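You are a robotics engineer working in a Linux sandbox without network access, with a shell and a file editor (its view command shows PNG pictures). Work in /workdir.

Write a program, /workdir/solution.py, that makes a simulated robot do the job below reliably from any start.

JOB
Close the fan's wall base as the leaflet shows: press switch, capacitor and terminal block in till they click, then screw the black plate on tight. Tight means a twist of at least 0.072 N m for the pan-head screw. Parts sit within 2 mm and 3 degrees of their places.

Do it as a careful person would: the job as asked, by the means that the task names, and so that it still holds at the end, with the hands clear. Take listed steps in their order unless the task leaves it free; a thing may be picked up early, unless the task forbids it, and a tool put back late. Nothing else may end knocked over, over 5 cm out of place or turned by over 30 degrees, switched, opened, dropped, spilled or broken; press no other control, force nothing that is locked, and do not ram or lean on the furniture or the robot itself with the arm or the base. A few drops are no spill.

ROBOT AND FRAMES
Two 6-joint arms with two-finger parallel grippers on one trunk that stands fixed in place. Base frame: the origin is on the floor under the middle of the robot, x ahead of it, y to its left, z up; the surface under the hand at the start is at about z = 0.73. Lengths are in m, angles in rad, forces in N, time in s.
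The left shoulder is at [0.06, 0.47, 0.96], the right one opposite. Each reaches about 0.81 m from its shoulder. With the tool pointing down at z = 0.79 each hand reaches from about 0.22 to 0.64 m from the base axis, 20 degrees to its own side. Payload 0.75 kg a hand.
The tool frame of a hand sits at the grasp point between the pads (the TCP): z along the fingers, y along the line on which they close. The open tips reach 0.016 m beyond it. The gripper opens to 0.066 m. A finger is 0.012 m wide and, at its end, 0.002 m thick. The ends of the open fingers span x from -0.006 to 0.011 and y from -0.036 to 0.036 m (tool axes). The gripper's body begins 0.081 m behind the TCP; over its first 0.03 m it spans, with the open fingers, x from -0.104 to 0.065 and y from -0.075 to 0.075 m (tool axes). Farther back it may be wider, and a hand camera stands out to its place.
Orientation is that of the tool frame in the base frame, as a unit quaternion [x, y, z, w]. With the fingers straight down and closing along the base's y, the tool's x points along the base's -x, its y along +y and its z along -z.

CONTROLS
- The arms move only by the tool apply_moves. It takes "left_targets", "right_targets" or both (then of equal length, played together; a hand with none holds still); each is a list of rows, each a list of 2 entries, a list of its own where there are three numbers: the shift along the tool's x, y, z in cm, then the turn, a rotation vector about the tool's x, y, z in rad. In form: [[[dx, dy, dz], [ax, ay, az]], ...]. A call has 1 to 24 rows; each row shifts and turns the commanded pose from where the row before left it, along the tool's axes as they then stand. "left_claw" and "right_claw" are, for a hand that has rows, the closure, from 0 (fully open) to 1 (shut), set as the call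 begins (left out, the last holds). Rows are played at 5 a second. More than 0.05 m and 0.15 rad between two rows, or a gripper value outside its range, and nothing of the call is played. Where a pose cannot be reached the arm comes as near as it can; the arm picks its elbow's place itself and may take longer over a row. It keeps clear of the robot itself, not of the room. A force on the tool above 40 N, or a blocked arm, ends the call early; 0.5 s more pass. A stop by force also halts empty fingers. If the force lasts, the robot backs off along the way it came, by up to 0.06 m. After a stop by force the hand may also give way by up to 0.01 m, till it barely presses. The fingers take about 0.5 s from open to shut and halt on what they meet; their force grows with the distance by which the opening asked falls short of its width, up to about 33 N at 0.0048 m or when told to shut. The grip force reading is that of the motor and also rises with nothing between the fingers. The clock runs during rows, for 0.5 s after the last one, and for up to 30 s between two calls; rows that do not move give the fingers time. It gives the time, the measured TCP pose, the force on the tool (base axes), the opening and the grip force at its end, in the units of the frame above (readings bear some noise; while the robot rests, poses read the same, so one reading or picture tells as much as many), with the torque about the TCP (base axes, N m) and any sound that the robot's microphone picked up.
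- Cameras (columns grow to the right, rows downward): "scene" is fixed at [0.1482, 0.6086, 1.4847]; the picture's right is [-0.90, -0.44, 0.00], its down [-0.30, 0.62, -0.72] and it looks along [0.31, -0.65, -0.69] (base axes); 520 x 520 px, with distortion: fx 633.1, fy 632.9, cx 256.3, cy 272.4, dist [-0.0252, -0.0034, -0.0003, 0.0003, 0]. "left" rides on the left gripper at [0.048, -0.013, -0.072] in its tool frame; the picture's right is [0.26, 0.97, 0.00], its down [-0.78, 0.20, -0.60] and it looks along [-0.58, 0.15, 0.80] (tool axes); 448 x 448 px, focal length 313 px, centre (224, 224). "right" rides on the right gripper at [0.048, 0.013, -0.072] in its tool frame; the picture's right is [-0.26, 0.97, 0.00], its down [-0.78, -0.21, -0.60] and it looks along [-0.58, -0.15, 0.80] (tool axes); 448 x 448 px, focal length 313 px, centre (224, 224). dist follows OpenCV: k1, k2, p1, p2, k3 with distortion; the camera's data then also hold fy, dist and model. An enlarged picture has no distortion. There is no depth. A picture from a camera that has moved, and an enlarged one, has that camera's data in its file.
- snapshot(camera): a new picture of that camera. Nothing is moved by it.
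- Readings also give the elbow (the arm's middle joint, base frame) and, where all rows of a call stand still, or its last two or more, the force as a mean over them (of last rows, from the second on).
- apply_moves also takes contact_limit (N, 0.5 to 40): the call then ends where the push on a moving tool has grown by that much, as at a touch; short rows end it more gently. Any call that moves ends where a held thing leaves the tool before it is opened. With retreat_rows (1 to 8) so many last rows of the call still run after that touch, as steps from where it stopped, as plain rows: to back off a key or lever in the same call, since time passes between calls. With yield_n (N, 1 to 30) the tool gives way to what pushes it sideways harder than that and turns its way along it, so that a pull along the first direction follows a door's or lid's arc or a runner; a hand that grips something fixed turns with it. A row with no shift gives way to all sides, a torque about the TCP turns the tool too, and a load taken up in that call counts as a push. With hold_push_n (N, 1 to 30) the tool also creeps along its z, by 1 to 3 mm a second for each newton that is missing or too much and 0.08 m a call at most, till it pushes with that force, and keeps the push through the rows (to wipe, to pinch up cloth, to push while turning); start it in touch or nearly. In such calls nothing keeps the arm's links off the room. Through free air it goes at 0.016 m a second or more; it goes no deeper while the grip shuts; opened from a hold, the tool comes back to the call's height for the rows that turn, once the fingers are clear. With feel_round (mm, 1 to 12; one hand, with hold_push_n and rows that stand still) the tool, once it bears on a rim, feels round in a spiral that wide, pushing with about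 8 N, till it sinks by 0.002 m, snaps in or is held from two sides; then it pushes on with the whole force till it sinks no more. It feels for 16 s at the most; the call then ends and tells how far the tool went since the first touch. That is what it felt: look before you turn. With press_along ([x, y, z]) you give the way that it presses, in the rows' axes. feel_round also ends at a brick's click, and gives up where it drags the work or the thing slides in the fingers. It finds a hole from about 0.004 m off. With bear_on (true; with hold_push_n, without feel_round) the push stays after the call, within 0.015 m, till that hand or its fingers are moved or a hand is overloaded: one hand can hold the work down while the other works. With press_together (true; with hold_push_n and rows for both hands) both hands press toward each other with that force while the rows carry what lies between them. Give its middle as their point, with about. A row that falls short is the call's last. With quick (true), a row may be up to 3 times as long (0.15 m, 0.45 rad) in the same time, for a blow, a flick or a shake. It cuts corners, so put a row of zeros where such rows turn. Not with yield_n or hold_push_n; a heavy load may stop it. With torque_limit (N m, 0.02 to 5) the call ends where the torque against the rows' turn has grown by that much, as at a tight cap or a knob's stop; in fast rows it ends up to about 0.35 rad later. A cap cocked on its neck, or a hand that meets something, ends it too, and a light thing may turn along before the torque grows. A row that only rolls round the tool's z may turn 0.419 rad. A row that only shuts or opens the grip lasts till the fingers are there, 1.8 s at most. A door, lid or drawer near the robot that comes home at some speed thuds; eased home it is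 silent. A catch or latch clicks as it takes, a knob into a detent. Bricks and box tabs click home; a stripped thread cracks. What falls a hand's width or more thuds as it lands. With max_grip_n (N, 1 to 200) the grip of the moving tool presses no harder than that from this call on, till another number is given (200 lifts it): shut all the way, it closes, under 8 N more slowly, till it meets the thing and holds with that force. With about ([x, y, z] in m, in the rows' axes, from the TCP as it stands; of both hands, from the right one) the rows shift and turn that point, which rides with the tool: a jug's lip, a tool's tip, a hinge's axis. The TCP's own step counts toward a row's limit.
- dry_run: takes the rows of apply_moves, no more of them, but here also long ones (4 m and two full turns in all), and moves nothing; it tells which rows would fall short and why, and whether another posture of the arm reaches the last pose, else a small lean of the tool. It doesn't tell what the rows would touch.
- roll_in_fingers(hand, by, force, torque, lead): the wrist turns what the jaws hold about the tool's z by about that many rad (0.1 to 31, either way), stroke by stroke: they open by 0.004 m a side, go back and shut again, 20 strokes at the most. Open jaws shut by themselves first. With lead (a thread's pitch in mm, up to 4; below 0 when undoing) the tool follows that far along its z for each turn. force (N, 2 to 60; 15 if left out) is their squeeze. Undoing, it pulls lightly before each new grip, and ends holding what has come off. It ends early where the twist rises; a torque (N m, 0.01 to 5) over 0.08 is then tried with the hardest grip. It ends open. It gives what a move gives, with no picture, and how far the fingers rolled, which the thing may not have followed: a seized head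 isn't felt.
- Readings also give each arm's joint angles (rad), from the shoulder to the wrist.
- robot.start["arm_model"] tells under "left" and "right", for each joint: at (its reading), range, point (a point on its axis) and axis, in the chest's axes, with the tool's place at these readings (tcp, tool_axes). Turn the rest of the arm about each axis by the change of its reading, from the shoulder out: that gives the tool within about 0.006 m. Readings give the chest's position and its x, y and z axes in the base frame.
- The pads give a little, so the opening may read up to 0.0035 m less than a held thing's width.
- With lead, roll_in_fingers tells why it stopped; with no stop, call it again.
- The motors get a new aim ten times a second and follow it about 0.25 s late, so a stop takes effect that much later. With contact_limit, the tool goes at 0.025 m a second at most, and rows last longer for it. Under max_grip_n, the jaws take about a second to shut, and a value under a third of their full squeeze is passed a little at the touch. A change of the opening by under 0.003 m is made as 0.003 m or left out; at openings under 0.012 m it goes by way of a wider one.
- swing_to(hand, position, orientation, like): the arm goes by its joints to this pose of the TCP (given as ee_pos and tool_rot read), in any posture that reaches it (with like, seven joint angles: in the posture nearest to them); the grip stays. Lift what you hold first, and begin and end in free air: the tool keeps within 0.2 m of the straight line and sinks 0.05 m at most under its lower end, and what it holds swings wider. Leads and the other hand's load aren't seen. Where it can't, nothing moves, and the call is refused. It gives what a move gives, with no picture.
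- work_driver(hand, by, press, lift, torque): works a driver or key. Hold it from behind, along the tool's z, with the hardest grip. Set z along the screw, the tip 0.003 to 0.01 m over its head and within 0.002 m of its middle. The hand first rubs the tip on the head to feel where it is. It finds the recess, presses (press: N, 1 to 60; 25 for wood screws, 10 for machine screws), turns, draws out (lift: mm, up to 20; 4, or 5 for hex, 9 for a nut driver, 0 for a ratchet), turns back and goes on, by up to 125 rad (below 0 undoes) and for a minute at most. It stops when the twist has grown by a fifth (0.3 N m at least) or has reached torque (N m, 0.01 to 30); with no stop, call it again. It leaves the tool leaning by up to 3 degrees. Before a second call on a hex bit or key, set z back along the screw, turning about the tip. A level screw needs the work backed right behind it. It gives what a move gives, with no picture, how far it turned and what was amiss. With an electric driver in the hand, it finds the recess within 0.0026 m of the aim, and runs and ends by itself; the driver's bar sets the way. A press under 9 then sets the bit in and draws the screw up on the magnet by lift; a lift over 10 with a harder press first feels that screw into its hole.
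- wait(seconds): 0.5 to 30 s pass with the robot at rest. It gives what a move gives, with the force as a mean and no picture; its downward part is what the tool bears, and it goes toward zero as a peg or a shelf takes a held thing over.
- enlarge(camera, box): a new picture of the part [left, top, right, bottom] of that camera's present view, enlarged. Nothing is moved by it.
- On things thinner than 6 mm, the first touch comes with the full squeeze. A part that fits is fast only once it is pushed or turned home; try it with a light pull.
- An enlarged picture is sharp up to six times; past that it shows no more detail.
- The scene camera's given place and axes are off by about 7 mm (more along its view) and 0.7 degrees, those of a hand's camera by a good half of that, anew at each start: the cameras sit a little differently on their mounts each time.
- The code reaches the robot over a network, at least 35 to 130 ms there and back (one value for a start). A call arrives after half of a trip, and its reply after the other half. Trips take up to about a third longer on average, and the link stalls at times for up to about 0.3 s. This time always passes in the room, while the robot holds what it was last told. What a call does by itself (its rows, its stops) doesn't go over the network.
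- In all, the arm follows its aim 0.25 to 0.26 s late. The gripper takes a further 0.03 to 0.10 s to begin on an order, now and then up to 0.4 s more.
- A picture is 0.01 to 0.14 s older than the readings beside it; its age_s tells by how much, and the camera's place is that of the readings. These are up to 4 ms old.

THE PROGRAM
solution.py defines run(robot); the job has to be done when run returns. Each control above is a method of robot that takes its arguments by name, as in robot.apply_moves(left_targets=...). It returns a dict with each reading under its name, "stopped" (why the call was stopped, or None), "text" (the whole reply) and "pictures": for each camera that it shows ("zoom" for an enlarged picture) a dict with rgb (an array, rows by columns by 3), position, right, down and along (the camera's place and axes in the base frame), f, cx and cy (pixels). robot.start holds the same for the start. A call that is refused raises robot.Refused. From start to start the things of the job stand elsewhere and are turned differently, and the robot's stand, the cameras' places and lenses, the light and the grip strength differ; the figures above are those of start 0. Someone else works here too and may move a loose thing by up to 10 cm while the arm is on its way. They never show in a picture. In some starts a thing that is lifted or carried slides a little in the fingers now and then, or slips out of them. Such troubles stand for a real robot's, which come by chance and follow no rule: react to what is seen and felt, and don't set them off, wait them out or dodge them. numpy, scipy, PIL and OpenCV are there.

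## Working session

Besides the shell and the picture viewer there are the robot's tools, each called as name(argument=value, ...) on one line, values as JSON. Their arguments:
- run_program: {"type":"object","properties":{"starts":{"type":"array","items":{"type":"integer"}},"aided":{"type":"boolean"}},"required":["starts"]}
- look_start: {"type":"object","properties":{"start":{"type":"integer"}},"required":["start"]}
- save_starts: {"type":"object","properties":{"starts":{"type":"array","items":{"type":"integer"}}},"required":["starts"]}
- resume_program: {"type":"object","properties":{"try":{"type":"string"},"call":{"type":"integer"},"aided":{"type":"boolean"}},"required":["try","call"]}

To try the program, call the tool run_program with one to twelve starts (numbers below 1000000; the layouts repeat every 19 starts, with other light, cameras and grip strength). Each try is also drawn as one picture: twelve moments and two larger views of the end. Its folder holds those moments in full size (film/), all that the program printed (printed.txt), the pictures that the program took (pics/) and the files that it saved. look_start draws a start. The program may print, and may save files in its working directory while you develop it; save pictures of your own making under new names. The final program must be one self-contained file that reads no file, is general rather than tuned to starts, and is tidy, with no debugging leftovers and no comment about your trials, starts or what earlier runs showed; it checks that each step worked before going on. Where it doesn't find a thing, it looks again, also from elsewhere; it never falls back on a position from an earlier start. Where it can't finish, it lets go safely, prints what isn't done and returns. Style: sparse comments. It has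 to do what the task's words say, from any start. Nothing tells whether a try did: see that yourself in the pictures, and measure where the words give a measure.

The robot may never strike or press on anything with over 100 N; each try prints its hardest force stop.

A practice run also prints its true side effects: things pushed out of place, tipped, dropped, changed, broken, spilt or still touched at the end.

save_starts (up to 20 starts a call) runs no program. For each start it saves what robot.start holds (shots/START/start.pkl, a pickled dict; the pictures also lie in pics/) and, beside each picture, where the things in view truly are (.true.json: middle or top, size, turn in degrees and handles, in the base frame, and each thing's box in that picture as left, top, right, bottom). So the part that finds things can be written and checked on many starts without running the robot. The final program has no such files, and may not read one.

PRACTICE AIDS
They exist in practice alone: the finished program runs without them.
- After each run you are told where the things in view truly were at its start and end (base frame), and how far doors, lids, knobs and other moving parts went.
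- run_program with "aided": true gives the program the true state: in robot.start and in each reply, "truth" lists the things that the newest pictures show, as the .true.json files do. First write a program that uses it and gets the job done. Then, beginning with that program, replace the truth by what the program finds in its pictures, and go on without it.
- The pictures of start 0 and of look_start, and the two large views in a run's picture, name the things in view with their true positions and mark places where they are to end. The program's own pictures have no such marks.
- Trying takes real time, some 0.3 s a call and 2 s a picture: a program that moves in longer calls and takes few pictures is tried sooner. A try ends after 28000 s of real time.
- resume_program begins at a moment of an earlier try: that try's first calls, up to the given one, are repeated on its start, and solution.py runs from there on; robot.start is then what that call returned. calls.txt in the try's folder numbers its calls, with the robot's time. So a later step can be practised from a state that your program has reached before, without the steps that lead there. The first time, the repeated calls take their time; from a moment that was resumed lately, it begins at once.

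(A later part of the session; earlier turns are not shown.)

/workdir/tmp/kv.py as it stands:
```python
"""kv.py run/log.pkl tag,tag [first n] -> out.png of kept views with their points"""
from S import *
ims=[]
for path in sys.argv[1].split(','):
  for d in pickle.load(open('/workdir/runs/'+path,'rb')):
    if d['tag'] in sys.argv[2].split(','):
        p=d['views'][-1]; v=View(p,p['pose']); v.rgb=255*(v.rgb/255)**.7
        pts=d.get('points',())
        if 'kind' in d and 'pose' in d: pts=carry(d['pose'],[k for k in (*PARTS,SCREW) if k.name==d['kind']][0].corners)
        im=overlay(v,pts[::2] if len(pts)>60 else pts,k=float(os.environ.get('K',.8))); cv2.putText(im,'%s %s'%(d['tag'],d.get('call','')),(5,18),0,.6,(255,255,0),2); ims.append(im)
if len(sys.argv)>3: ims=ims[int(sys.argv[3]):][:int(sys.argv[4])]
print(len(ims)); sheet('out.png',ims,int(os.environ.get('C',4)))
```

```bash
cd /workdir && d=$(ls -d runs/044*) && grep -v "^register\|^blobs\|^head\|^settle" $d/out.txt | sed 's/np.float64//g; s/  */ /g' | cut -c1-200 | tail -60; cd tmp; C=5 K=0.62 python kv.py 044_start4/log.pkl head 1 15
```

```text
floor right 1.12 head over it 5.089 -2.85 -1.337
long dz 0.3 [(0.792, 30.0, 0)] h 5.0
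 relaxed [-0.66 -0.07 5.67] q [ 0. -0. -1. 0. 0.] F [-2.4, -3.9, -1.2] gap 14.6
 shut [-0.9 -0.43 6.88] q [ 1. 0. -6. -2. 11.] F [-6.5, -8.9, 0.2] gap 7.6 head h 6.2 [-0.31 0.13]
 roll 1 [-0.61 -0.16 5.46] q [ 1. 6. -11. -3. 12.] F [-3.4, -4.4, 3.4] gap 7.6
 roll 2 [-0.26 -0.7 5.45] q [ -1. 8. -15. 0. 18.] F [-3.8, -7.3, 3.8] gap 7.7
 roll 3 [-0.72 -0.93 5.19] q [ -0. 8. -15. -1. 20.] F [-5.0, -8.2, 3.8] gap 7.6 head h 4.6 [-0.44 -0.03]
long dz 0.3 [(0.791, 65.0, 0)] h 4.6
 relaxed [0.14 0.3 6.9 ] q [ 0. -0. -9. -0. 9.] F [-5.4, -7.5, -0.7] gap 14.6
 shut [0.09 1.07 8.58] q [ 1. -1. -14. -1. 15.] F [-6.2, -8.5, -0.4] gap 0.0
 roll 1 [0.71 1.1 8.45] q [ 2. -0. -14. -3. 13.] F [-2.0, -4.5, 0.3] gap 0.0
 roll 2 [0.56 2.08 8.57] q [ 1. -0. -16. 1. 11.] F [-3.6, -6.1, 0.8] gap 0.0
 roll 3 [0.62 2.14 8.6 ] q [ 1. -0. -15. 0. 11.] F [-0.1, -1.1, 0.6] gap 0.0
long dz -0.7 [(0.791, 65.0, 0)] h 4.4
 relaxed [-0.2 -0.03 4.88] q [ 0. -0. -3. 0. 3.] F [-5.9, -8.4, -1.1] gap 15.0
 shut [-0.17 0.03 6.12] q [ 0. 0. -9. -0. 11.] F [-7.4, -10.1, -0.5] gap 7.4 head h 5.4 [-0.24 0.15]
 roll 1 [ 0.14 -0.22 6.04] q [ 1. 1. -10. -3. 12.] F [0.9, -1.7, 0.0] gap 7.4
 roll 2 [-0.98 0.27 5.98] q [ 1. 1. -10. 0. 13.] F [-7.0, -8.7, -0.3] gap 7.4
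 roll 3 [-0.58 0.74 6.08] q [ 2. 1. -10. -0. 11.] F [-3.5, -5.5, -0.2] gap 7.4
long dz 0.3 [(0.79, 98.0, 0)] h 3.9
 relaxed [ 0.28 -0.2 5.46] q [-0. 0. -6. -0. 6.] F [-5.2, -9.5, 0.2] gap 14.5
 shut [0.24 0.16 6.69] q [ 0. 2. -13. 0. 15.] F [-7.5, -10.6, 0.2] gap 7.4 head h 4.9 [0.11 0.23]
 roll 1 [0.54 0.5 6.57] q [ 0. 2. -13. -0. 13.] F [-2.0, -2.8, -0.5] gap 7.4
 roll 2 [-0.13 1.17 6.59] q [ 1. 2. -13. 2. 12.] F [-3.3, -5.3, -0.2] gap 7.4
 roll 3 [0.15 1.73 6.58] q [ 3. 2. -14. -1. 11.] F [-5.2, -7.8, 0.4] gap 7.4 head h 5.1 [0.11 1.82]
long dz 0.6 [(0.79, 132.0, 0)] h 3.0
 relaxed [-0.55 -0.04 6.4 ] q [ 0. 0. -11. 0. 14.] F [-6.4, -8.7, -0.2] gap 15.4
 shut [ 0.05 -0.3 7.13] q [ -0. 1. -14. -1. 18.] F [-7.2, -9.2, 0.9] gap 0.0
 roll 1 [-0.91 -0.37 6.47] q [ 1. 6. -22. -1. 29.] F [-4.9, -6.6, 4.9] gap 0.0
 roll 2 [-2.45 1.24 6.5 ] q [ 4. 7. -23. 1. 30.] F [-3.0, -4.0, 6.9] gap 0.0
 roll 3 [-2.12 2.47 6.21] q [ 4. 7. -23. 3. 23.] F [0.6, 0.0, 5.2] gap 0.0
short dz -0.5 [(0.789, -26.0, 0)] h 2.7
 relaxed [-1.53 2.66 7.22] q [ 0. 1. -6. 0. 8.] F [-6.4, -8.0, -0.4] gap 15.0
 shut [-1.26 3.45 7.3 ] q [ 1. 1. -6. -1. 5.] F [-2.9, -5.1, -0.7] gap 0.0
 roll 1 [-1.68 3.17 7.7 ] q [ 1. 1. -8. 0. 10.] F [-6.8, -7.9, 0.2] gap 0.0
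 roll 2 [-0.83 3.65 7.8 ] q [ 1. 1. -8. -1. 6.] F [-5.6, -6.7, -0.3] gap 0.0
 roll 3 [-1.64 3.58 8.17] q [ 1. 1. -9. 0. 10.] F [-3.3, -4.5, -0.1] gap 0.0
short dz 0.5 [(0.789, -25.0, 0)] h 2.7
 relaxed [-0.86 -0.81 4.44] q [-0. -0. -3. -1. 10.] F [-5.5, -7.0, -0.5] gap 15.0
 shut [-0.74 -0.4 4.44] q [ 0. -0. -3. -0. 8.] F [0.3, -0.6, 0.7] gap 7.4 head h 2.5 [-0. 0.15]
 roll 1 [-1.49 -0.47 4.51] q [ 2. -0. -4. -2. 11.] F [-6.1, -7.5, -1.2] gap 7.4
 roll 2 [-1.09 -0.44 4.6 ] q [ 2. -0. -4. -4. 10.] F [0.3, 0.0, 0.2] gap 7.4
 roll 3 [-1.24 -0.26 4.82] q [ 2. 0. -6. -2. 12.] F [-5.5, -8.8, 1.4] gap 7.4 head h 2.7 [-0.55 -0.94]
short dz -0.3 [(0.789, -107.0, 0)] h 2.4
 relaxed [-3.21 -2.17 3.71] q [ 0. -0. -6. -2. 11.] F [-4.2, -6.6, -0.8] gap 14.5
 shut [-2.77 -1.47 3.36] q [ 0. 1. -7. -2. 7.] F [0.8, 0.4, 0.4] gap 7.3 head h 1.8 [0.21 0.36]
 roll 1 [-4.04 -1.38 3.75] q [ 2. 0. -8. -0. 12.] F [-3.1, -4.6, 0.5] gap 7.3
 roll 2 [-4.19 -0.2 3.77] q [ 3. 0. -8. -0. 9.] F [-5.0, -8.5, 0.3] gap 7.4
 roll 3 [-3.33 0.55 3.95] q [ 3. 1. -9. -0. 5.] F [-2.7, -4.4, -0.3] gap 7.4 head h 2.1 [-1. -2.04]
checkpoint near call 136 time 1581.5
end 136 1581.5
15
```

View /workdir/tmp/out.png

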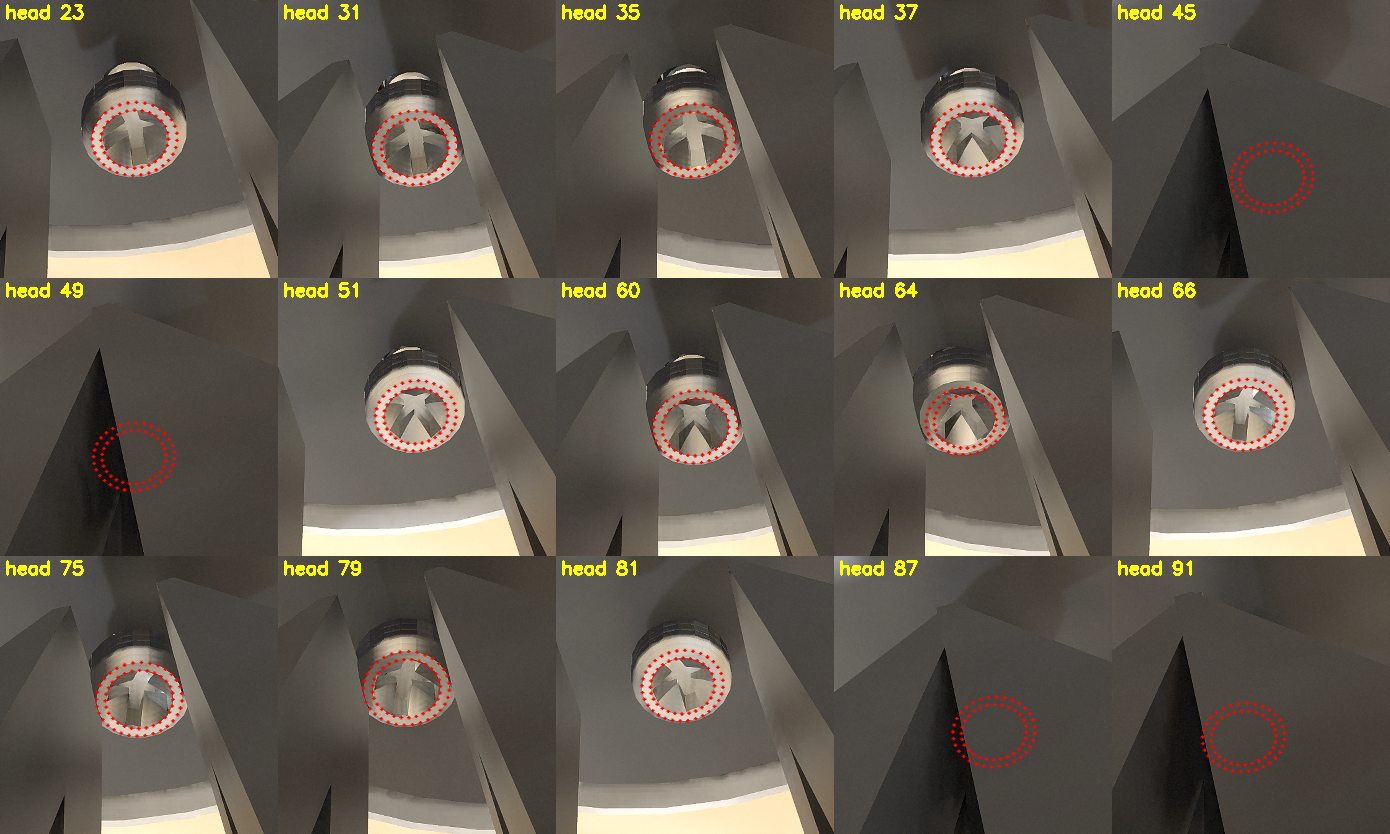

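```bash
cd /workdir && wc -l lib/*.py && cat lib/a_geom.py lib/b_arm.py
```

```text
   118 lib/a_geom.py
   156 lib/b_arm.py
   285 lib/c_vision.py
    66 lib/d_things.py
   159 lib/d_types.py
    80 lib/e_world.py
   339 lib/f_rig.py
   174 lib/g_bench.py
   181 lib/h_hand.py
   182 lib/i_plate.py
   210 lib/i_screws.py
   220 lib/j_job.py
    65 lib/z_dev.py
  2235 total
"""Closes the fan's wall base: three parts pressed in, the plate laid on and screwed tight."""
import itertools
import re

import cv2
import numpy as np
from scipy.linalg import block_diag
from scipy.spatial.transform import Rotation

MM = 1e-3
DEG = np.pi / 180
X, Y, Z = np.eye(3)
TABLE = 0.73


class Trouble(Exception):
    """A step that did not work."""


# Geometry

def rot(v):
    return cv2.Rodrigues(np.asarray(v, float))[0]


def frame(p=(0, 0, 0), R=np.eye(3)):
    T = np.eye(4)
    T[:3, :3], T[:3, 3] = R, p
    return T


def flat_frame(x, y, yaw=0.0, z=TABLE):
    return frame((x, y, z), rot(Z * yaw))


def from_twist(x):
    return frame(x[:3], rot(x[3:]))


def twist(T):
    return np.r_[T[:3, 3], Rotation.from_matrix(T[:3, :3]).as_rotvec()]


def inv(T):
    return np.linalg.inv(T)


def carry(T, points):
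    return np.asarray(points) @ np.swapaxes(T[..., :3, :3], -1, -2) + (T[:3, 3] if T.ndim == 2 else T[:, None, :3, 3])


def moved(T, by):
    T = T.copy()
    T[..., :3, 3] += by
    return T


def blend(A, B, share):
    return A @ from_twist(twist(inv(A) @ B) * share)


def yaw_of(T):
    return np.arctan2(T[1, 0], T[0, 0])


def norm(v):
    return np.linalg.norm(v, axis=-1)


def unit(v):
    return v / (norm(v)[..., None] + 1e-12)


def angle(a, b):
    return np.arccos(np.clip((unit(a) * unit(b)).sum(-1), -1, 1))


def wrap(a):
    return (a + np.pi) % (2 * np.pi) - np.pi


def heading(a):
    return np.array([np.cos(a), np.sin(a), 0.0])


def box(xs, ys, zs):
    """Corners of a box given in mm."""
    return np.array(list(itertools.product(xs, ys, zs))) * MM


def drum(radius, zs, x=0, y=0, n=24):
    """Corners of an upright cylinder given in mm."""
    a = np.arange(n) * 2 * np.pi / n
    return np.vstack([np.c_[x + radius * np.cos(a), y + radius * np.sin(a), np.full(n, z)] for z in zs]) * MM


def line(a, b, n):
    """Points and tangents along a straight edge given in mm."""
    a, b = np.array(a) * MM, np.array(b) * MM
    return np.c_[a + (b - a) * ((np.arange(n) + 0.5) / n)[:, None], np.tile(unit(b - a), (n, 1))]


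def arc(centre, radius, n, start=0.0, end=2 * np.pi):
    a = start + (end - start) * (np.arange(n) + 0.5) / n
    return np.c_[(centre + radius * np.c_[np.cos(a), np.sin(a), 0 * a]) * MM, -np.sin(a), np.cos(a), 0 * a]


def outline(corners, n):
    return np.vstack([line(a, b, n) for a, b in zip(corners, np.roll(corners, -1, 0))])


def oblong(x, y, z, half_x, half_y, n):
    return outline([(x + a * half_x, y + b * half_y, z) for a, b in ((1, -1), (1, 1), (-1, 1), (-1, -1))], n)


def reverse(edges):
    return edges * [1, 1, 1, -1, -1, -1]

# The arms

LOW = np.array([-3.054, -1.815, 0.42, -3.054, 0.25, -3.054])
HIGH = np.array([3.054, 1.2217, 3.1067, 3.054, 2.199, 3.054])
STIFFNESS = np.array([200, 360, 330, 105, 100, 25.0])
SAG = np.array([0, 2.8, 3.0, 9.5, 9.8, 18]) * 1e-3
STICTION = np.array([5.3, 7, 9, 2.5, 2.2, 4.5]) * 1e-3
CREEP = np.array([0.04, 0.025, 0.06, 0.1, 0.06, 0.025])
UPPER_ARM, FOREARM, HAND = np.array([0.05955, 0, 0.3]), 0.3, 0.1997
MOUNTS = {"left": (0.0483, -0.0128, -0.0729, -0.5440, -0.4187, 1.2639),
          "right": (0.0483, 0.0128, -0.0726, -0.4487, -0.5825, 1.7595)}
WIDEST = 0.066
LIMB_POINTS = 9
TIP = np.array([3.7, 0, 15.4]) * MM
DOWN = np.diag([-1.0, 1, -1])


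def leaning(toward, lean, roll=0.0):
    """Tool axes: pointing down, leaning toward a heading, rolled about the fingers."""
    return rot(Z * toward) @ rot(-Y * lean) @ DOWN @ rot(Z * roll)


class Arm:
    """Kinematics and servo model of one arm. Its joint vectors are the motors' readings."""

    def __init__(self, side, start):
        self.side = side
        self.sign = -1.0 if side == "left" else 1.0
        self.shoulder = np.array(start["chest position"]) + (0.06, -0.47 * self.sign, 0)
        self.mount = from_twist(np.array(MOUNTS[side]))
        self.errors = np.r_[np.zeros(13), 0.2 * self.sign, 0, -3.3 * self.sign, -0.8, 0, 0] * 1e-3
        self.white, self.f = np.ones(3, np.float32), start["pictures"][side]["f"]
        self.trim, self.lead = np.zeros((3, 6)), np.zeros(6)
        self.held, self.lens_found = None, False
        self.q = self.reading(start)
        self.command = self.q.copy()
        self.read(start)

    def chain(self, q):
        """Joint axes, points on them and the tool's pose."""
        R, p = np.eye(3), self.shoulder
        axes, points = [], []
        links = (0 * Z, UPPER_ARM, FOREARM * Z, 0 * Z, 0 * Z, HAND * Z)
        for a, axis, link in zip(q, (self.sign * Z, Y, Y, self.sign * Z, Y, self.sign * Z), links):
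            axes.append(R @ axis)
            points.append(p)
            R = R @ rot(axis * a)
            p = p + R @ link
        return np.array(axes), np.array(points), frame(p, R)

    def jacobian(self, q, point=(0, 0, 0)):
        axes, points, T = self.chain(q)
        return np.c_[np.cross(axes, carry(T, point) - points), axes].T

    def weight(self, q):
        """Gravity's torque on each joint."""
        axes, p, T = self.chain(q)
        mass = np.array([0, 0.79, 0.32, 0.41, 0.115, 0.6])
        centres = np.array([p[0], p[1] + 0.68 * (p[2] - p[1]), p[2] + 0.35 * (p[3] - p[2]), p[2] + 0.84 * (p[3] - p[2]),
                            p[3] + 0.047 * T[:3, 2], carry(T, (-0.022, 0, -0.09))])
        moment = np.cumsum((mass[:, None] * centres)[::-1], 0)[::-1] - np.cumsum(mass[::-1])[::-1, None] * p
        return -9.81 * (moment[:, 1] * axes[:, 0] - moment[:, 0] * axes[:, 1])

    def solve(self, T):
        """True joint angles for one or many poses, NaN beyond reach."""
        R = T[..., :3, :3]
        w = T[..., :3, 3] - HAND * R[..., 2] - self.shoulder - self.errors[18] * Z
        a, b, crank = norm(UPPER_ARM), FOREARM, np.arctan2(UPPER_ARM[0], UPPER_ARM[2])
        cosine = ((w ** 2).sum(-1) - a * a - b * b) / (2 * a * b)
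        bend = np.arccos(np.where(abs(cosine) <= 1, cosine, np.nan))
        pan = np.arctan2(w[..., 1], w[..., 0])
        rise = np.arctan2(norm(w[..., :2]), w[..., 2]) - np.arctan2(b * np.sin(bend), a + b * np.cos(bend))
        pitch = rise + bend
        along = np.stack([np.cos(pan) * np.sin(pitch), np.sin(pan) * np.sin(pitch), np.cos(pitch)], -1)
        across = np.stack([-np.sin(pan), np.cos(pan), 0 * pan], -1)
        M = np.stack([np.cross(across, along), across, along], -2) @ R
        return np.stack([self.sign * pan, rise - crank, bend + crank, self.sign * np.arctan2(M[..., 1, 2], M[..., 0, 2]),
                         np.arccos(np.clip(M[..., 2, 2], -1, 1)), self.sign * np.arctan2(M[..., 2, 1], -M[..., 2, 0])], -1)

    def slack(self, T):
        """How far the poses lie from the nearest joint limit; negative beyond reach."""
        q = self.solve(T) - self.errors[:6]
        return np.nan_to_num(np.minimum(q - LOW, HIGH - q).min(-1), nan=-1.0)

    def joints(self, T):
        if self.slack(T) < 0:
            raise Trouble(f"a place is beyond the {self.side} arm's reach")
        q = self.solve(T)
        return q - self.errors[:6] - self.errors[6:12] * self.weight(q - self.errors[:6])

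    def pose(self, q=None, errors=None):
        """Where the tool truly is at these readings."""
        q = self.q if q is None else q
        e = self.errors if errors is None else errors
        return moved(self.chain(q + e[:6] + e[6:12] * self.weight(q))[2], e[18] * Z)

    def limbs(self, q):
        """Points along the middle of the forearm and the wrist."""
        _, p, T = self.chain(q + self.errors[:6])
        return np.vstack([np.linspace(p[2], p[3], LIMB_POINTS - 2), p[3] + np.outer([0.04, 0.08], T[:3, 2])])

    def lens(self, errors=None):
        return moved(from_twist((self.errors if errors is None else errors)[12:18]) @ moved(self.mount, -TIP), TIP)

    def reading(self, reply):
        """The coarse joint readings, sharpened with the tool's reading."""
        q = np.delete(reply[self.side + "_joint angles"], 2)
        T = self.chain(q)[2]
        turn = (Rotation.from_quat(reply[self.side + "_tool_rot"]) * Rotation.from_matrix(T[:3, :3].T)).as_rotvec()
        weights = np.repeat([8, 0.5], 3)
        miss = np.r_[reply[self.side + "_ee_pos"] - T[:3, 3], turn] * weights
        J = self.jacobian(q) * weights[:, None]
        return q + np.linalg.solve(J.T @ J + np.eye(6), J.T @ miss)

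    def read(self, reply):
        q = self.reading(reply)
        self.q, self.lead = q, np.clip(self.lead + self.q - q, -self.band(q), self.band(q))
        self.gap = reply[self.side + "_finger_gap"]

    def band(self, q):
        """How far a command leads each joint before friction lets it move."""
        return STICTION + np.array([0, 0.9e-3, 0, 0, 0, 0]) * abs(self.weight(q))

    def aim(self, q, way):
        """The command under which the joints come to rest at q, each arriving the given way."""
        return q - SAG * self.weight(q) + way * self.band(q) + self.trim[way.round().astype(int), np.arange(6)]

    def bearing(self, q, force, point):
        """The command under which a point of the tool, held up at q, bears on with about a force."""
        give = self.jacobian(q, point)[:3].T @ force / STIFFNESS
        return self.aim(q, np.sign(give) * np.minimum(abs(give) / 0.002, 1)) + give

    def rows_to(self, command):
        """How many rows it takes to get to a command."""
        if np.array_equal(command[:5], self.command[:5]):
            return 1 + int(abs(command[5] - self.command[5]) / 0.4)
        step = twist(inv(self.chain(self.command)[2]) @ self.chain(command)[2])
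        return 1 + int(max(norm(step[:3]) / 0.04, norm(step[3:]) / 0.12))

    def shift_for(self, step, point):
        """The plain shift of the command that carries a point of the tool by a small step."""
        slope, J, band = np.linalg.inv(self.jacobian(self.command))[:, :3], self.jacobian(self.q, point), self.band(self.q)
        best = step
        for pitch in (1.2, 0.4, 0.12):
            shifts = best + pitch * MM * np.array(list(itertools.product(range(-7, 8), repeat=3)))
            lead = self.lead + shifts @ slope.T
            going = (lead - (1 - CREEP) * np.clip(lead, -band, band)) @ J.T
            cost = norm(going[:, :3] - step) + 0.012 * norm(going[:, 3:]) + 0.03 * norm(shifts - step)
            best = shifts[cost.argmin()]
        return best

    def learn(self, q, way):
        """Trim the servo model by what the last free move fell short."""
        miss = np.clip(q - self.q, -0.006, 0.006)
        self.trim[way.astype(int), np.arange(6)] += 0.7 * miss * (way != 0)
        self.trim = np.clip(self.trim, -0.012, 0.012)
```

```bash
cd /workdir && cat lib/f_rig.py
```

```text
# The robot: moving, looking, and calibrating both arms on the housing

ARM_SPREAD = np.r_[0.025, 0.02, 0.03, 0.05, 0.035, 0.07, 0, 0.001, 0.001, 0.004, 0.004, 0.01,
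                   np.full(3, 0.3 * MM), np.full(3, 0.003), 1.5 * MM]
JITTER = np.repeat([[0.4 * MM, 0.0015, 0.1 * MM, 0.002], [0.4 * MM, 0.0015, 0.1 * MM, 0.0003]], 3, 1)
HOUSING, BOARD = 0, 1


def parking(arm):
    return frame((0.34, -0.4 * arm.sign, 0.99), leaning(0.25 * arm.sign, 0))


class Shot:
    """The pictures that a hand's camera takes from one place."""

    def __init__(self, rig, arm):
        rig.refresh()
        rig.stale = True
        self.robot, self.arm, self.q, self.gap = rig.robot, arm, arm.q.copy(), arm.gap
        self.tool = arm.pose()
        self.views = []

    def add(self, picture):
        view = View(picture, self.tool @ self.arm.lens(), self.arm.white)
        view.hide_fingers(self.tool, self.gap, 0.7 * MM)
        self.views.append(view)
        return view

    def whole(self):
        return self.add(self.robot.snapshot(camera=self.arm.side)["pictures"][self.arm.side])

    def zoom(self, point, radius):
        v = carry(inv(self.tool @ self.arm.lens()), point)
        f = self.arm.f / max(v[2], 0.02)
        half = int(np.clip(radius * f, 38, 224))
        left, top = (int(c) for c in np.clip(224 + f * v[:2] - half, 0, 448 - 2 * half))
        reply = self.robot.enlarge(camera=self.arm.side, box=[left, top, left + 2 * half, top + 2 * half])
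        return self.add(reply["pictures"]["zoom"])

    def place(self, tool):
        self.tool = tool
        for view in self.views:
            view.pose = tool @ self.arm.lens()


class Rig:
    def __init__(self, robot):
        self.robot = robot
        self.left, self.right = self.arms = Arm("left", robot.start), Arm("right", robot.start)
        self.places = np.array([(0.5, -0.1, 0.0)] * 2)
        self.doubt = np.diag(np.r_[ARM_SPREAD, ARM_SPREAD, np.zeros(6)] ** 2)
        self.unsettle(0.1, 0.2, MM)
        self.world = World()
        self.clicked = self.stale = False

    @property
    def housing(self):
        return flat_frame(*self.places[HOUSING])

    @property
    def board(self):
        return flat_frame(*self.places[BOARD])

    def other(self, arm):
        return self.right if arm is self.left else self.left

    def take(self, reply):
        for arm in self.arms:
            arm.read(reply)
        self.stale = False
        self.clicked |= bool(re.search(r"heard:.*(snap|click)", reply["text"]))
        return reply

    def swing(self, arm, command):
        T = arm.chain(command)[2]
        self.take(self.robot.swing_to(hand=arm.side, position=T[:3, 3].tolist(), like=np.insert(command, 2, 0).tolist(),
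                                      orientation=Rotation.from_matrix(T[:3, :3]).as_quat().tolist()))
        arm.command = command

    def reset(self, arm):
        """Give an arm a known command where it stands."""
        try:
            self.swing(arm, arm.aim(arm.q, np.zeros(6)))
        except self.robot.Refused:
            arm.command = arm.q.copy()
        arm.lead = np.zeros(6)

    def play(self, paths, gap=None, rest=0, **options):
        """Run the arms' commands through lists of joint vectors, all of one length."""
        rows = {arm: [] for arm in paths}
        for commands in zip(*paths.values()):
            n = max(arm.rows_to(command) for arm, command in zip(paths, commands))
            for arm, command in zip(paths, commands):
                poses = [arm.chain(c)[2] for c in np.linspace(arm.command, command, n + 1)]
                rows[arm] += [(twist(inv(a) @ b).reshape(2, 3) * [[100], [1]]).round(8).tolist() for a, b in zip(poses, poses[1:])]
                arm.command, arm.lead = command, arm.lead + command - arm.command
        for arm in paths:
            rows[arm] += [[[0, 0, 0], [0, 0, 0]]] * rest
            if gap is not None:
                options[arm.side + "_claw"] = float(np.clip(1 - gap / WIDEST, 0, 1))
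        for i in range(0, len(rows[arm]), 24):
            reply = self.take(self.robot.apply_moves(**{a.side + "_targets": r[i:i + 24] for a, r in rows.items()}, **options))
            if reply["stopped"]:
                for arm in paths:
                    self.reset(arm)
                raise Trouble(f"a move was stopped: {reply['stopped']}")
        return reply

    @staticmethod
    def commands(arm, course):
        """Commands that lead an arm along a course of readings, and the way each joint goes last."""
        commands, way, mark = [], np.zeros(6), arm.q.copy()
        for q in course:
            going = abs(q - mark) > 0.0008
            way, mark = np.where(going, np.sign(q - mark), way), np.where(going, q, mark)
            commands.append(np.where(way != 0, arm.aim(q, way), arm.command))
        return commands, way

    def follow(self, arm, course, free=True, **options):
        commands, way = self.commands(arm, course)
        reply = self.play({arm: commands}, **options)
        arm.lead = np.where(way != 0, way * arm.band(arm.q), arm.lead)
        if free:
            arm.learn(course[-1], way)
        return reply

    def glide(self, arm, T, pace=20 * MM, **options):
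        """Move the tool straight to a pose, at a pace per row."""
        here = arm.pose()
        step = twist(inv(here) @ T)
        n = 1 + int(max(norm(step[:3]) / pace, norm(step[3:]) / 0.1))
        return self.follow(arm, [arm.joints(blend(here, T, (i + 1) / n)) for i in range(n)], **options)

    def shift(self, arm, by, rows=1, **options):
        """Shift the command without turning it, which the arm follows most finely."""
        T, q, band = moved(arm.chain(arm.command)[2], arm.errors[18] * Z), arm.q, arm.band(arm.q)
        commands = [arm.solve(moved(T, by * (i + 1) / rows)) for i in range(rows)]
        lead = arm.lead + commands[-1] - arm.command
        reply = self.play({arm: commands}, **options)
        gone = arm.q - q - CREEP * np.clip(lead, -band, band)
        lead = np.clip(lead - (arm.q - q), -band, band)
        arm.lead = np.where(abs(gone) > 0.001, lead + np.clip(abs(gone) / 0.004, 0.5, 1) * (np.sign(gone) * band - lead), lead)
        return reply

    def creep(self, arm, step, point=TIP, **options):
        by = arm.shift_for(step, point)
        return self.shift(arm, by, 1 + int(norm(by) / (3 * MM)), rest=1, **options)

    def refresh(self):
        """Read the arms anew if they had time to creep."""
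        if self.stale:
            self.take(self.robot.wait(seconds=0.5))

    def relax(self, arm):
        """Take the pull off an arm's joints, so that it does not creep while it waits."""
        self.play({arm: [arm.aim(arm.q, np.zeros(6))]})

    def settle(self, arm, goal, point=TIP, within=0.6 * MM, tries=8, height=0.5):
        """Bring a point of the tool to a place close by, a miss in z weighed by height. Gives the miss that is left."""
        self.refresh()
        for left in range(tries, -1, -1):
            miss = goal - carry(arm.pose(), point)
            off = norm(miss * (1, 1, height))
            if off < within * (1 + 0.1 * (tries - left)) or not left:
                log("settle %d off %.1f" % (tries - left, off / MM)) if tries > 3 else None  # dbg
                return off
            self.creep(arm, 0.9 * miss, point)

    def lower(self, arm, goal, point=TIP, within=0.8 * MM):
        """Bring a point of the tool straight down to a goal."""
        for height in (22, 16, 10, 5, 2):
            if carry(arm.pose(), point)[2] > goal[2] + (height + 2) * MM:
                self.settle(arm, goal + Z * height * MM, point, within * (1.2 + height / 10), 2)
        return self.settle(arm, goal, point, within)

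    def lean_on(self, arm, forces, point=TIP, start=None, rows=3):
        """Bear on what the tool touches with about these forces, one after the other."""
        q, commands = arm.q if start is None else start, [arm.command]
        for force in np.atleast_2d(forces):
            commands += list(np.linspace(commands[-1], arm.bearing(q, force, point), rows + 1)[1:])
        reply = self.play({arm: commands[1:]}, rest=1)
        arm.lead = np.clip(commands[-1] - arm.aim(arm.q, np.zeros(6)), -arm.band(q), arm.band(q))
        return reply

    def wiggle(self, arm, push, point, start, sideways):
        """Bear down and nudge to all sides, so that a held thing finds its seat."""
        self.lean_on(arm, [sideways * heading(a) - Z * push for a in np.arange(9) * np.pi / 4] + [-Z * push], point, start, 2)

    def jaws(self, arm, gap, **options):
        return self.play({arm: [arm.command]}, gap=gap, rest=2, **options)

    def find_lens(self, arm, picture):
        """Place a hand's camera on its gripper by the outline of the open fingers. Tells if they were seen."""
        view, edges = View(picture, arm.mount), finger_edges(arm.gap)
        T, _, share = fit(lambda *_: [("dark", edges)], [view], np.eye(4), spread_of(3 * MM, 0.007),
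                          np.array([2, 1.5, 1, 0.6, 0.4, 0.3]) * MM, match_fingers(view, edges))
        log("lens", arm.side, twist(T) * 1000, share)  # dbg
        if share > 0.55:
            arm.mount, arm.lens_found = inv(T) @ arm.mount, True
        return arm.lens_found

    def state(self):
        return np.r_[self.left.errors, self.right.errors, self.places.ravel()]

    def sighted(self, shot, which, x):
        """A thing's pose in a shot's camera under a state; its slope by the state, and the scatter about it."""
        first = 19 * self.arms.index(shot.arm)
        own = np.r_[first:first + 19, np.arange(3) + 38 + 3 * which]
        middle = frame(Z * 0.05 * (which == HOUSING))

        def seen(v):
            camera = shot.arm.pose(shot.q, v[:19]) @ from_twist(v[22:28]) @ shot.arm.lens(v[:19])
            return inv(camera) @ flat_frame(*v[19:22]) @ middle @ from_twist(v[28:]) @ inv(middle)

        v = np.r_[x[own], np.zeros(12)]
        T, J = seen(v), np.zeros((6, len(x)))
        slope = np.array([twist(inv(T) @ seen(v + d)) for d in np.eye(len(v)) * 1e-4]).T / 1e-4
        J[:, own] = slope[:, :22]
        return T, J, slope[:, 22:] * JITTER[which] ** 2 @ slope[:, 22:].T

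    def register(self, shot, edges, which=HOUSING):
        """Fit the housing or the board in a shot, and correct its place and the arm's model. Tells if it was seen."""
        shot.place(shot.arm.pose(shot.q))
        _, J, scatter = self.sighted(shot, which, self.state())
        expected, spread = flat_frame(*self.places[which]), J @ self.doubt @ J.T + scatter
        unsure = np.sqrt(np.trace(spread[:2, :2]) + 0.01 * spread[5, 5])
        guess = find_shell(shot.views[0], expected, spread, unsure) if which == HOUSING and unsure > 4 * MM else None
        reaches = [r * MM for r in (7, 5, 4, 3, 2.5, 2, 1.5, 1, 0.7, 0.5) if r * MM < 3 * unsure + MM]
        T, information, share = fit(edges, shot.views, expected, spread, reaches, guess)
        surprise = twist(inv(expected) @ T)
        odd = np.sqrt(surprise @ np.linalg.solve(spread, surprise))
        log("register", shot.arm.side, which, "unsure %.1f share %.2f odd %.1f" % (unsure / MM, share, odd))  # dbg
        if share < 0.5 or odd > 7:
            return False
        noise = np.linalg.inv(information + np.eye(6))
        self.sightings.append((shot, which, inv(shot.views[0].pose) @ T, noise))
        self.adjust()
        shot.place(flat_frame(*self.places[which]) @ inv(T) @ shot.tool)
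        if len(self.sightings) > 14:
            self.unsettle(0, 0)
        return True

    def adjust(self):
        """Solve for the arms' errors and the places from the sightings since the things last moved."""
        x0, doubt = self.prior
        x = self.state()
        for _ in range(3):
            slopes, misses, noises = [], [], []
            for shot, which, seen, noise in self.sightings:
                T, J, scatter = self.sighted(shot, which, x)
                slopes.append(J)
                misses.append(twist(inv(T) @ seen))
                noises.append(noise + scatter)
            J = np.vstack(slopes)
            gain = doubt @ J.T @ np.linalg.inv(J @ doubt @ J.T + block_diag(*noises))
            step = x0 + gain @ (np.concatenate(misses) + J @ (x - x0)) - x
            x = x + step
            if abs(step).max() < 0.003:
                break
        self.left.errors, self.right.errors, self.places = x[:19], x[19:38], x[38:].reshape(2, 3)
        self.doubt = doubt - gain @ J @ doubt

    def unsettle(self, shift, turn, play=0.0):
        """Allow for the board having slid with the housing, and for the housing's play in its cradle."""
        self.doubt = (self.doubt + self.doubt.T) / 2
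        self.doubt[38:, 38:] += np.kron(np.ones((2, 2)), np.diag([shift, shift, turn]) ** 2)
        self.doubt[38:41, 38:41] += np.diag([play, play, play / 0.1]) ** 2
        self.prior, self.sightings = (self.state(), self.doubt), []

    def clearance(self, arm, q):
        """The room between an arm at these readings and all else."""
        other = self.other(arm)
        T = arm.pose(q)
        own, others = (np.vstack([a.limbs(j), carry(a.pose(j), BULK)]) for a, j in ((arm, q), (other, other.q)))
        room = [self.world.room(T[None], arm.gap)[0], self.world.above(own[:LIMB_POINTS], True).min() - 0.04,
                norm(own[:, None] - others).min() - 0.07]
        if arm.held is not None:
            room.append(self.world.above(carry(T, arm.held), True).min())
        return min(room)

    def route(self, arm, goal):
        """A course of readings to a goal, raised at the shoulder where it has to be."""
        n = 5 + int(abs(goal - arm.q).max() / 0.1)
        share = np.arange(1, n + 1) / n
        ends = self.clearance(arm, arm.q), self.clearance(arm, goal)
        needed = np.minimum(0.025, np.minimum(ends[0] + 0.04 * share, ends[1] + 0.04 * (1 - share)) - 2 * MM)
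        direct = arm.q + share[:, None] * (goal - arm.q)
        for rise in (0, 0.08, 0.16, 0.3, 0.5):
            lift = rise * np.eye(6)[1]
            if all(self.clearance(arm, q - lift) >= need for q, need in zip(direct, needed)):
                return list(direct) if rise == 0 else [arm.q - lift, *(direct - lift), goal - lift / 2, goal]
        raise Trouble(f"the {arm.side} arm finds no free way")

    def travel(self, arm, T, **options):
        self.follow(arm, self.route(arm, arm.joints(T)), **options)

    def rise(self, arm, height=0.045, pace=10 * MM):
        """Lift the tool, as straight up as the arm's reach allows."""
        T = arm.pose()
        inward = unit((arm.shoulder - T[:3, 3]) * (1, 1, 0))
        ways = [moved(T, height * (Z + k * inward)) for k in (0, 0.2, 0.5)] + [moved(T, Z * height / 2)]
        self.glide(arm, next((way for way in ways if arm.slack(way) > 0), T), pace=pace, rest=1)

    def park(self, arm):
        if norm(twist(inv(parking(arm)) @ arm.pose())) > 0.05:
            self.travel(arm, parking(arm))

    def shadow(self, arm, target, sights):
        """Which sights to a target pass through a hand."""
        points = carry(inv(arm.pose()), target - sights[:, None] * np.arange(10, 160, 8)[:, None] * MM) - TIP
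        return ((abs(points[..., 2] + 0.1) < 0.105) & (norm(points[..., :2]) < 0.015 - 0.7 * points[..., 2])).any(1)

    def vantage(self, arm, target, distance, side=(0, 0, 1), roll=None, avoid=(), pixel=(215, 190)):
        """The way to a place where the camera sees a target from about the given side, not along earlier sights."""
        sights = np.array([-Z] + [heading(a) * np.sin(b) - Z * np.cos(b)
                                  for b in np.arange(10, 71, 10) * DEG for a in np.arange(0, 360, 20) * DEG])
        cost = angle(-sights, np.array(side, float)) + sum(2 * np.maximum(0, 0.6 - angle(sights, sight)) for sight in avoid)
        cost += 2 * (self.world.hides(target, sights) | self.shadow(self.other(arm), target, sights))
        k, rolls, farther = (grid.ravel() for grid in np.meshgrid(range(len(sights)), np.arange(0, 360, 15) * DEG, (0, 0.04, 0.08)))
        right = unit(np.cross(sights[k], np.c_[np.cos(rolls), np.sin(rolls), 0 * rolls]))
        T = np.tile(np.eye(4), (len(k), 1, 1))
        T[:, :3, :3] = np.stack([right, np.cross(sights[k], right), sights[k]], -1)
        T[:, :3, 3] = target - (distance + farther)[:, None] * sights[k]
        T = T @ from_twist(np.array([0, 0, 0, pixel[1] - 224, 224 - pixel[0], 0]) / 313) @ inv(arm.lens())
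        slack, q = arm.slack(T), arm.solve(T)
        cost = cost[k] + 8 * farther + 0.05 * np.nan_to_num(abs(q - arm.q).sum(1)) - np.minimum(slack, 0.25)
        if roll is not None:
            cost += 0.5 * abs(wrap(rolls - roll))
        for k in np.argsort(cost + 100 * (slack < 0.08))[:1200]:
            if slack[k] >= 0.08 and self.clearance(arm, q[k] - arm.errors[:6]) > 0.02:
                try:
                    return self.route(arm, arm.joints(T[k]))
                except Trouble:
                    continue
        raise Trouble(f"the {arm.side} camera cannot be brought to look")

    def look(self, arm, target, distance, **wishes):
        self.follow(arm, self.vantage(arm, target, distance, **wishes), gap=None if arm.held is not None else WIDEST, rest=2)
        return Shot(self, arm)
```

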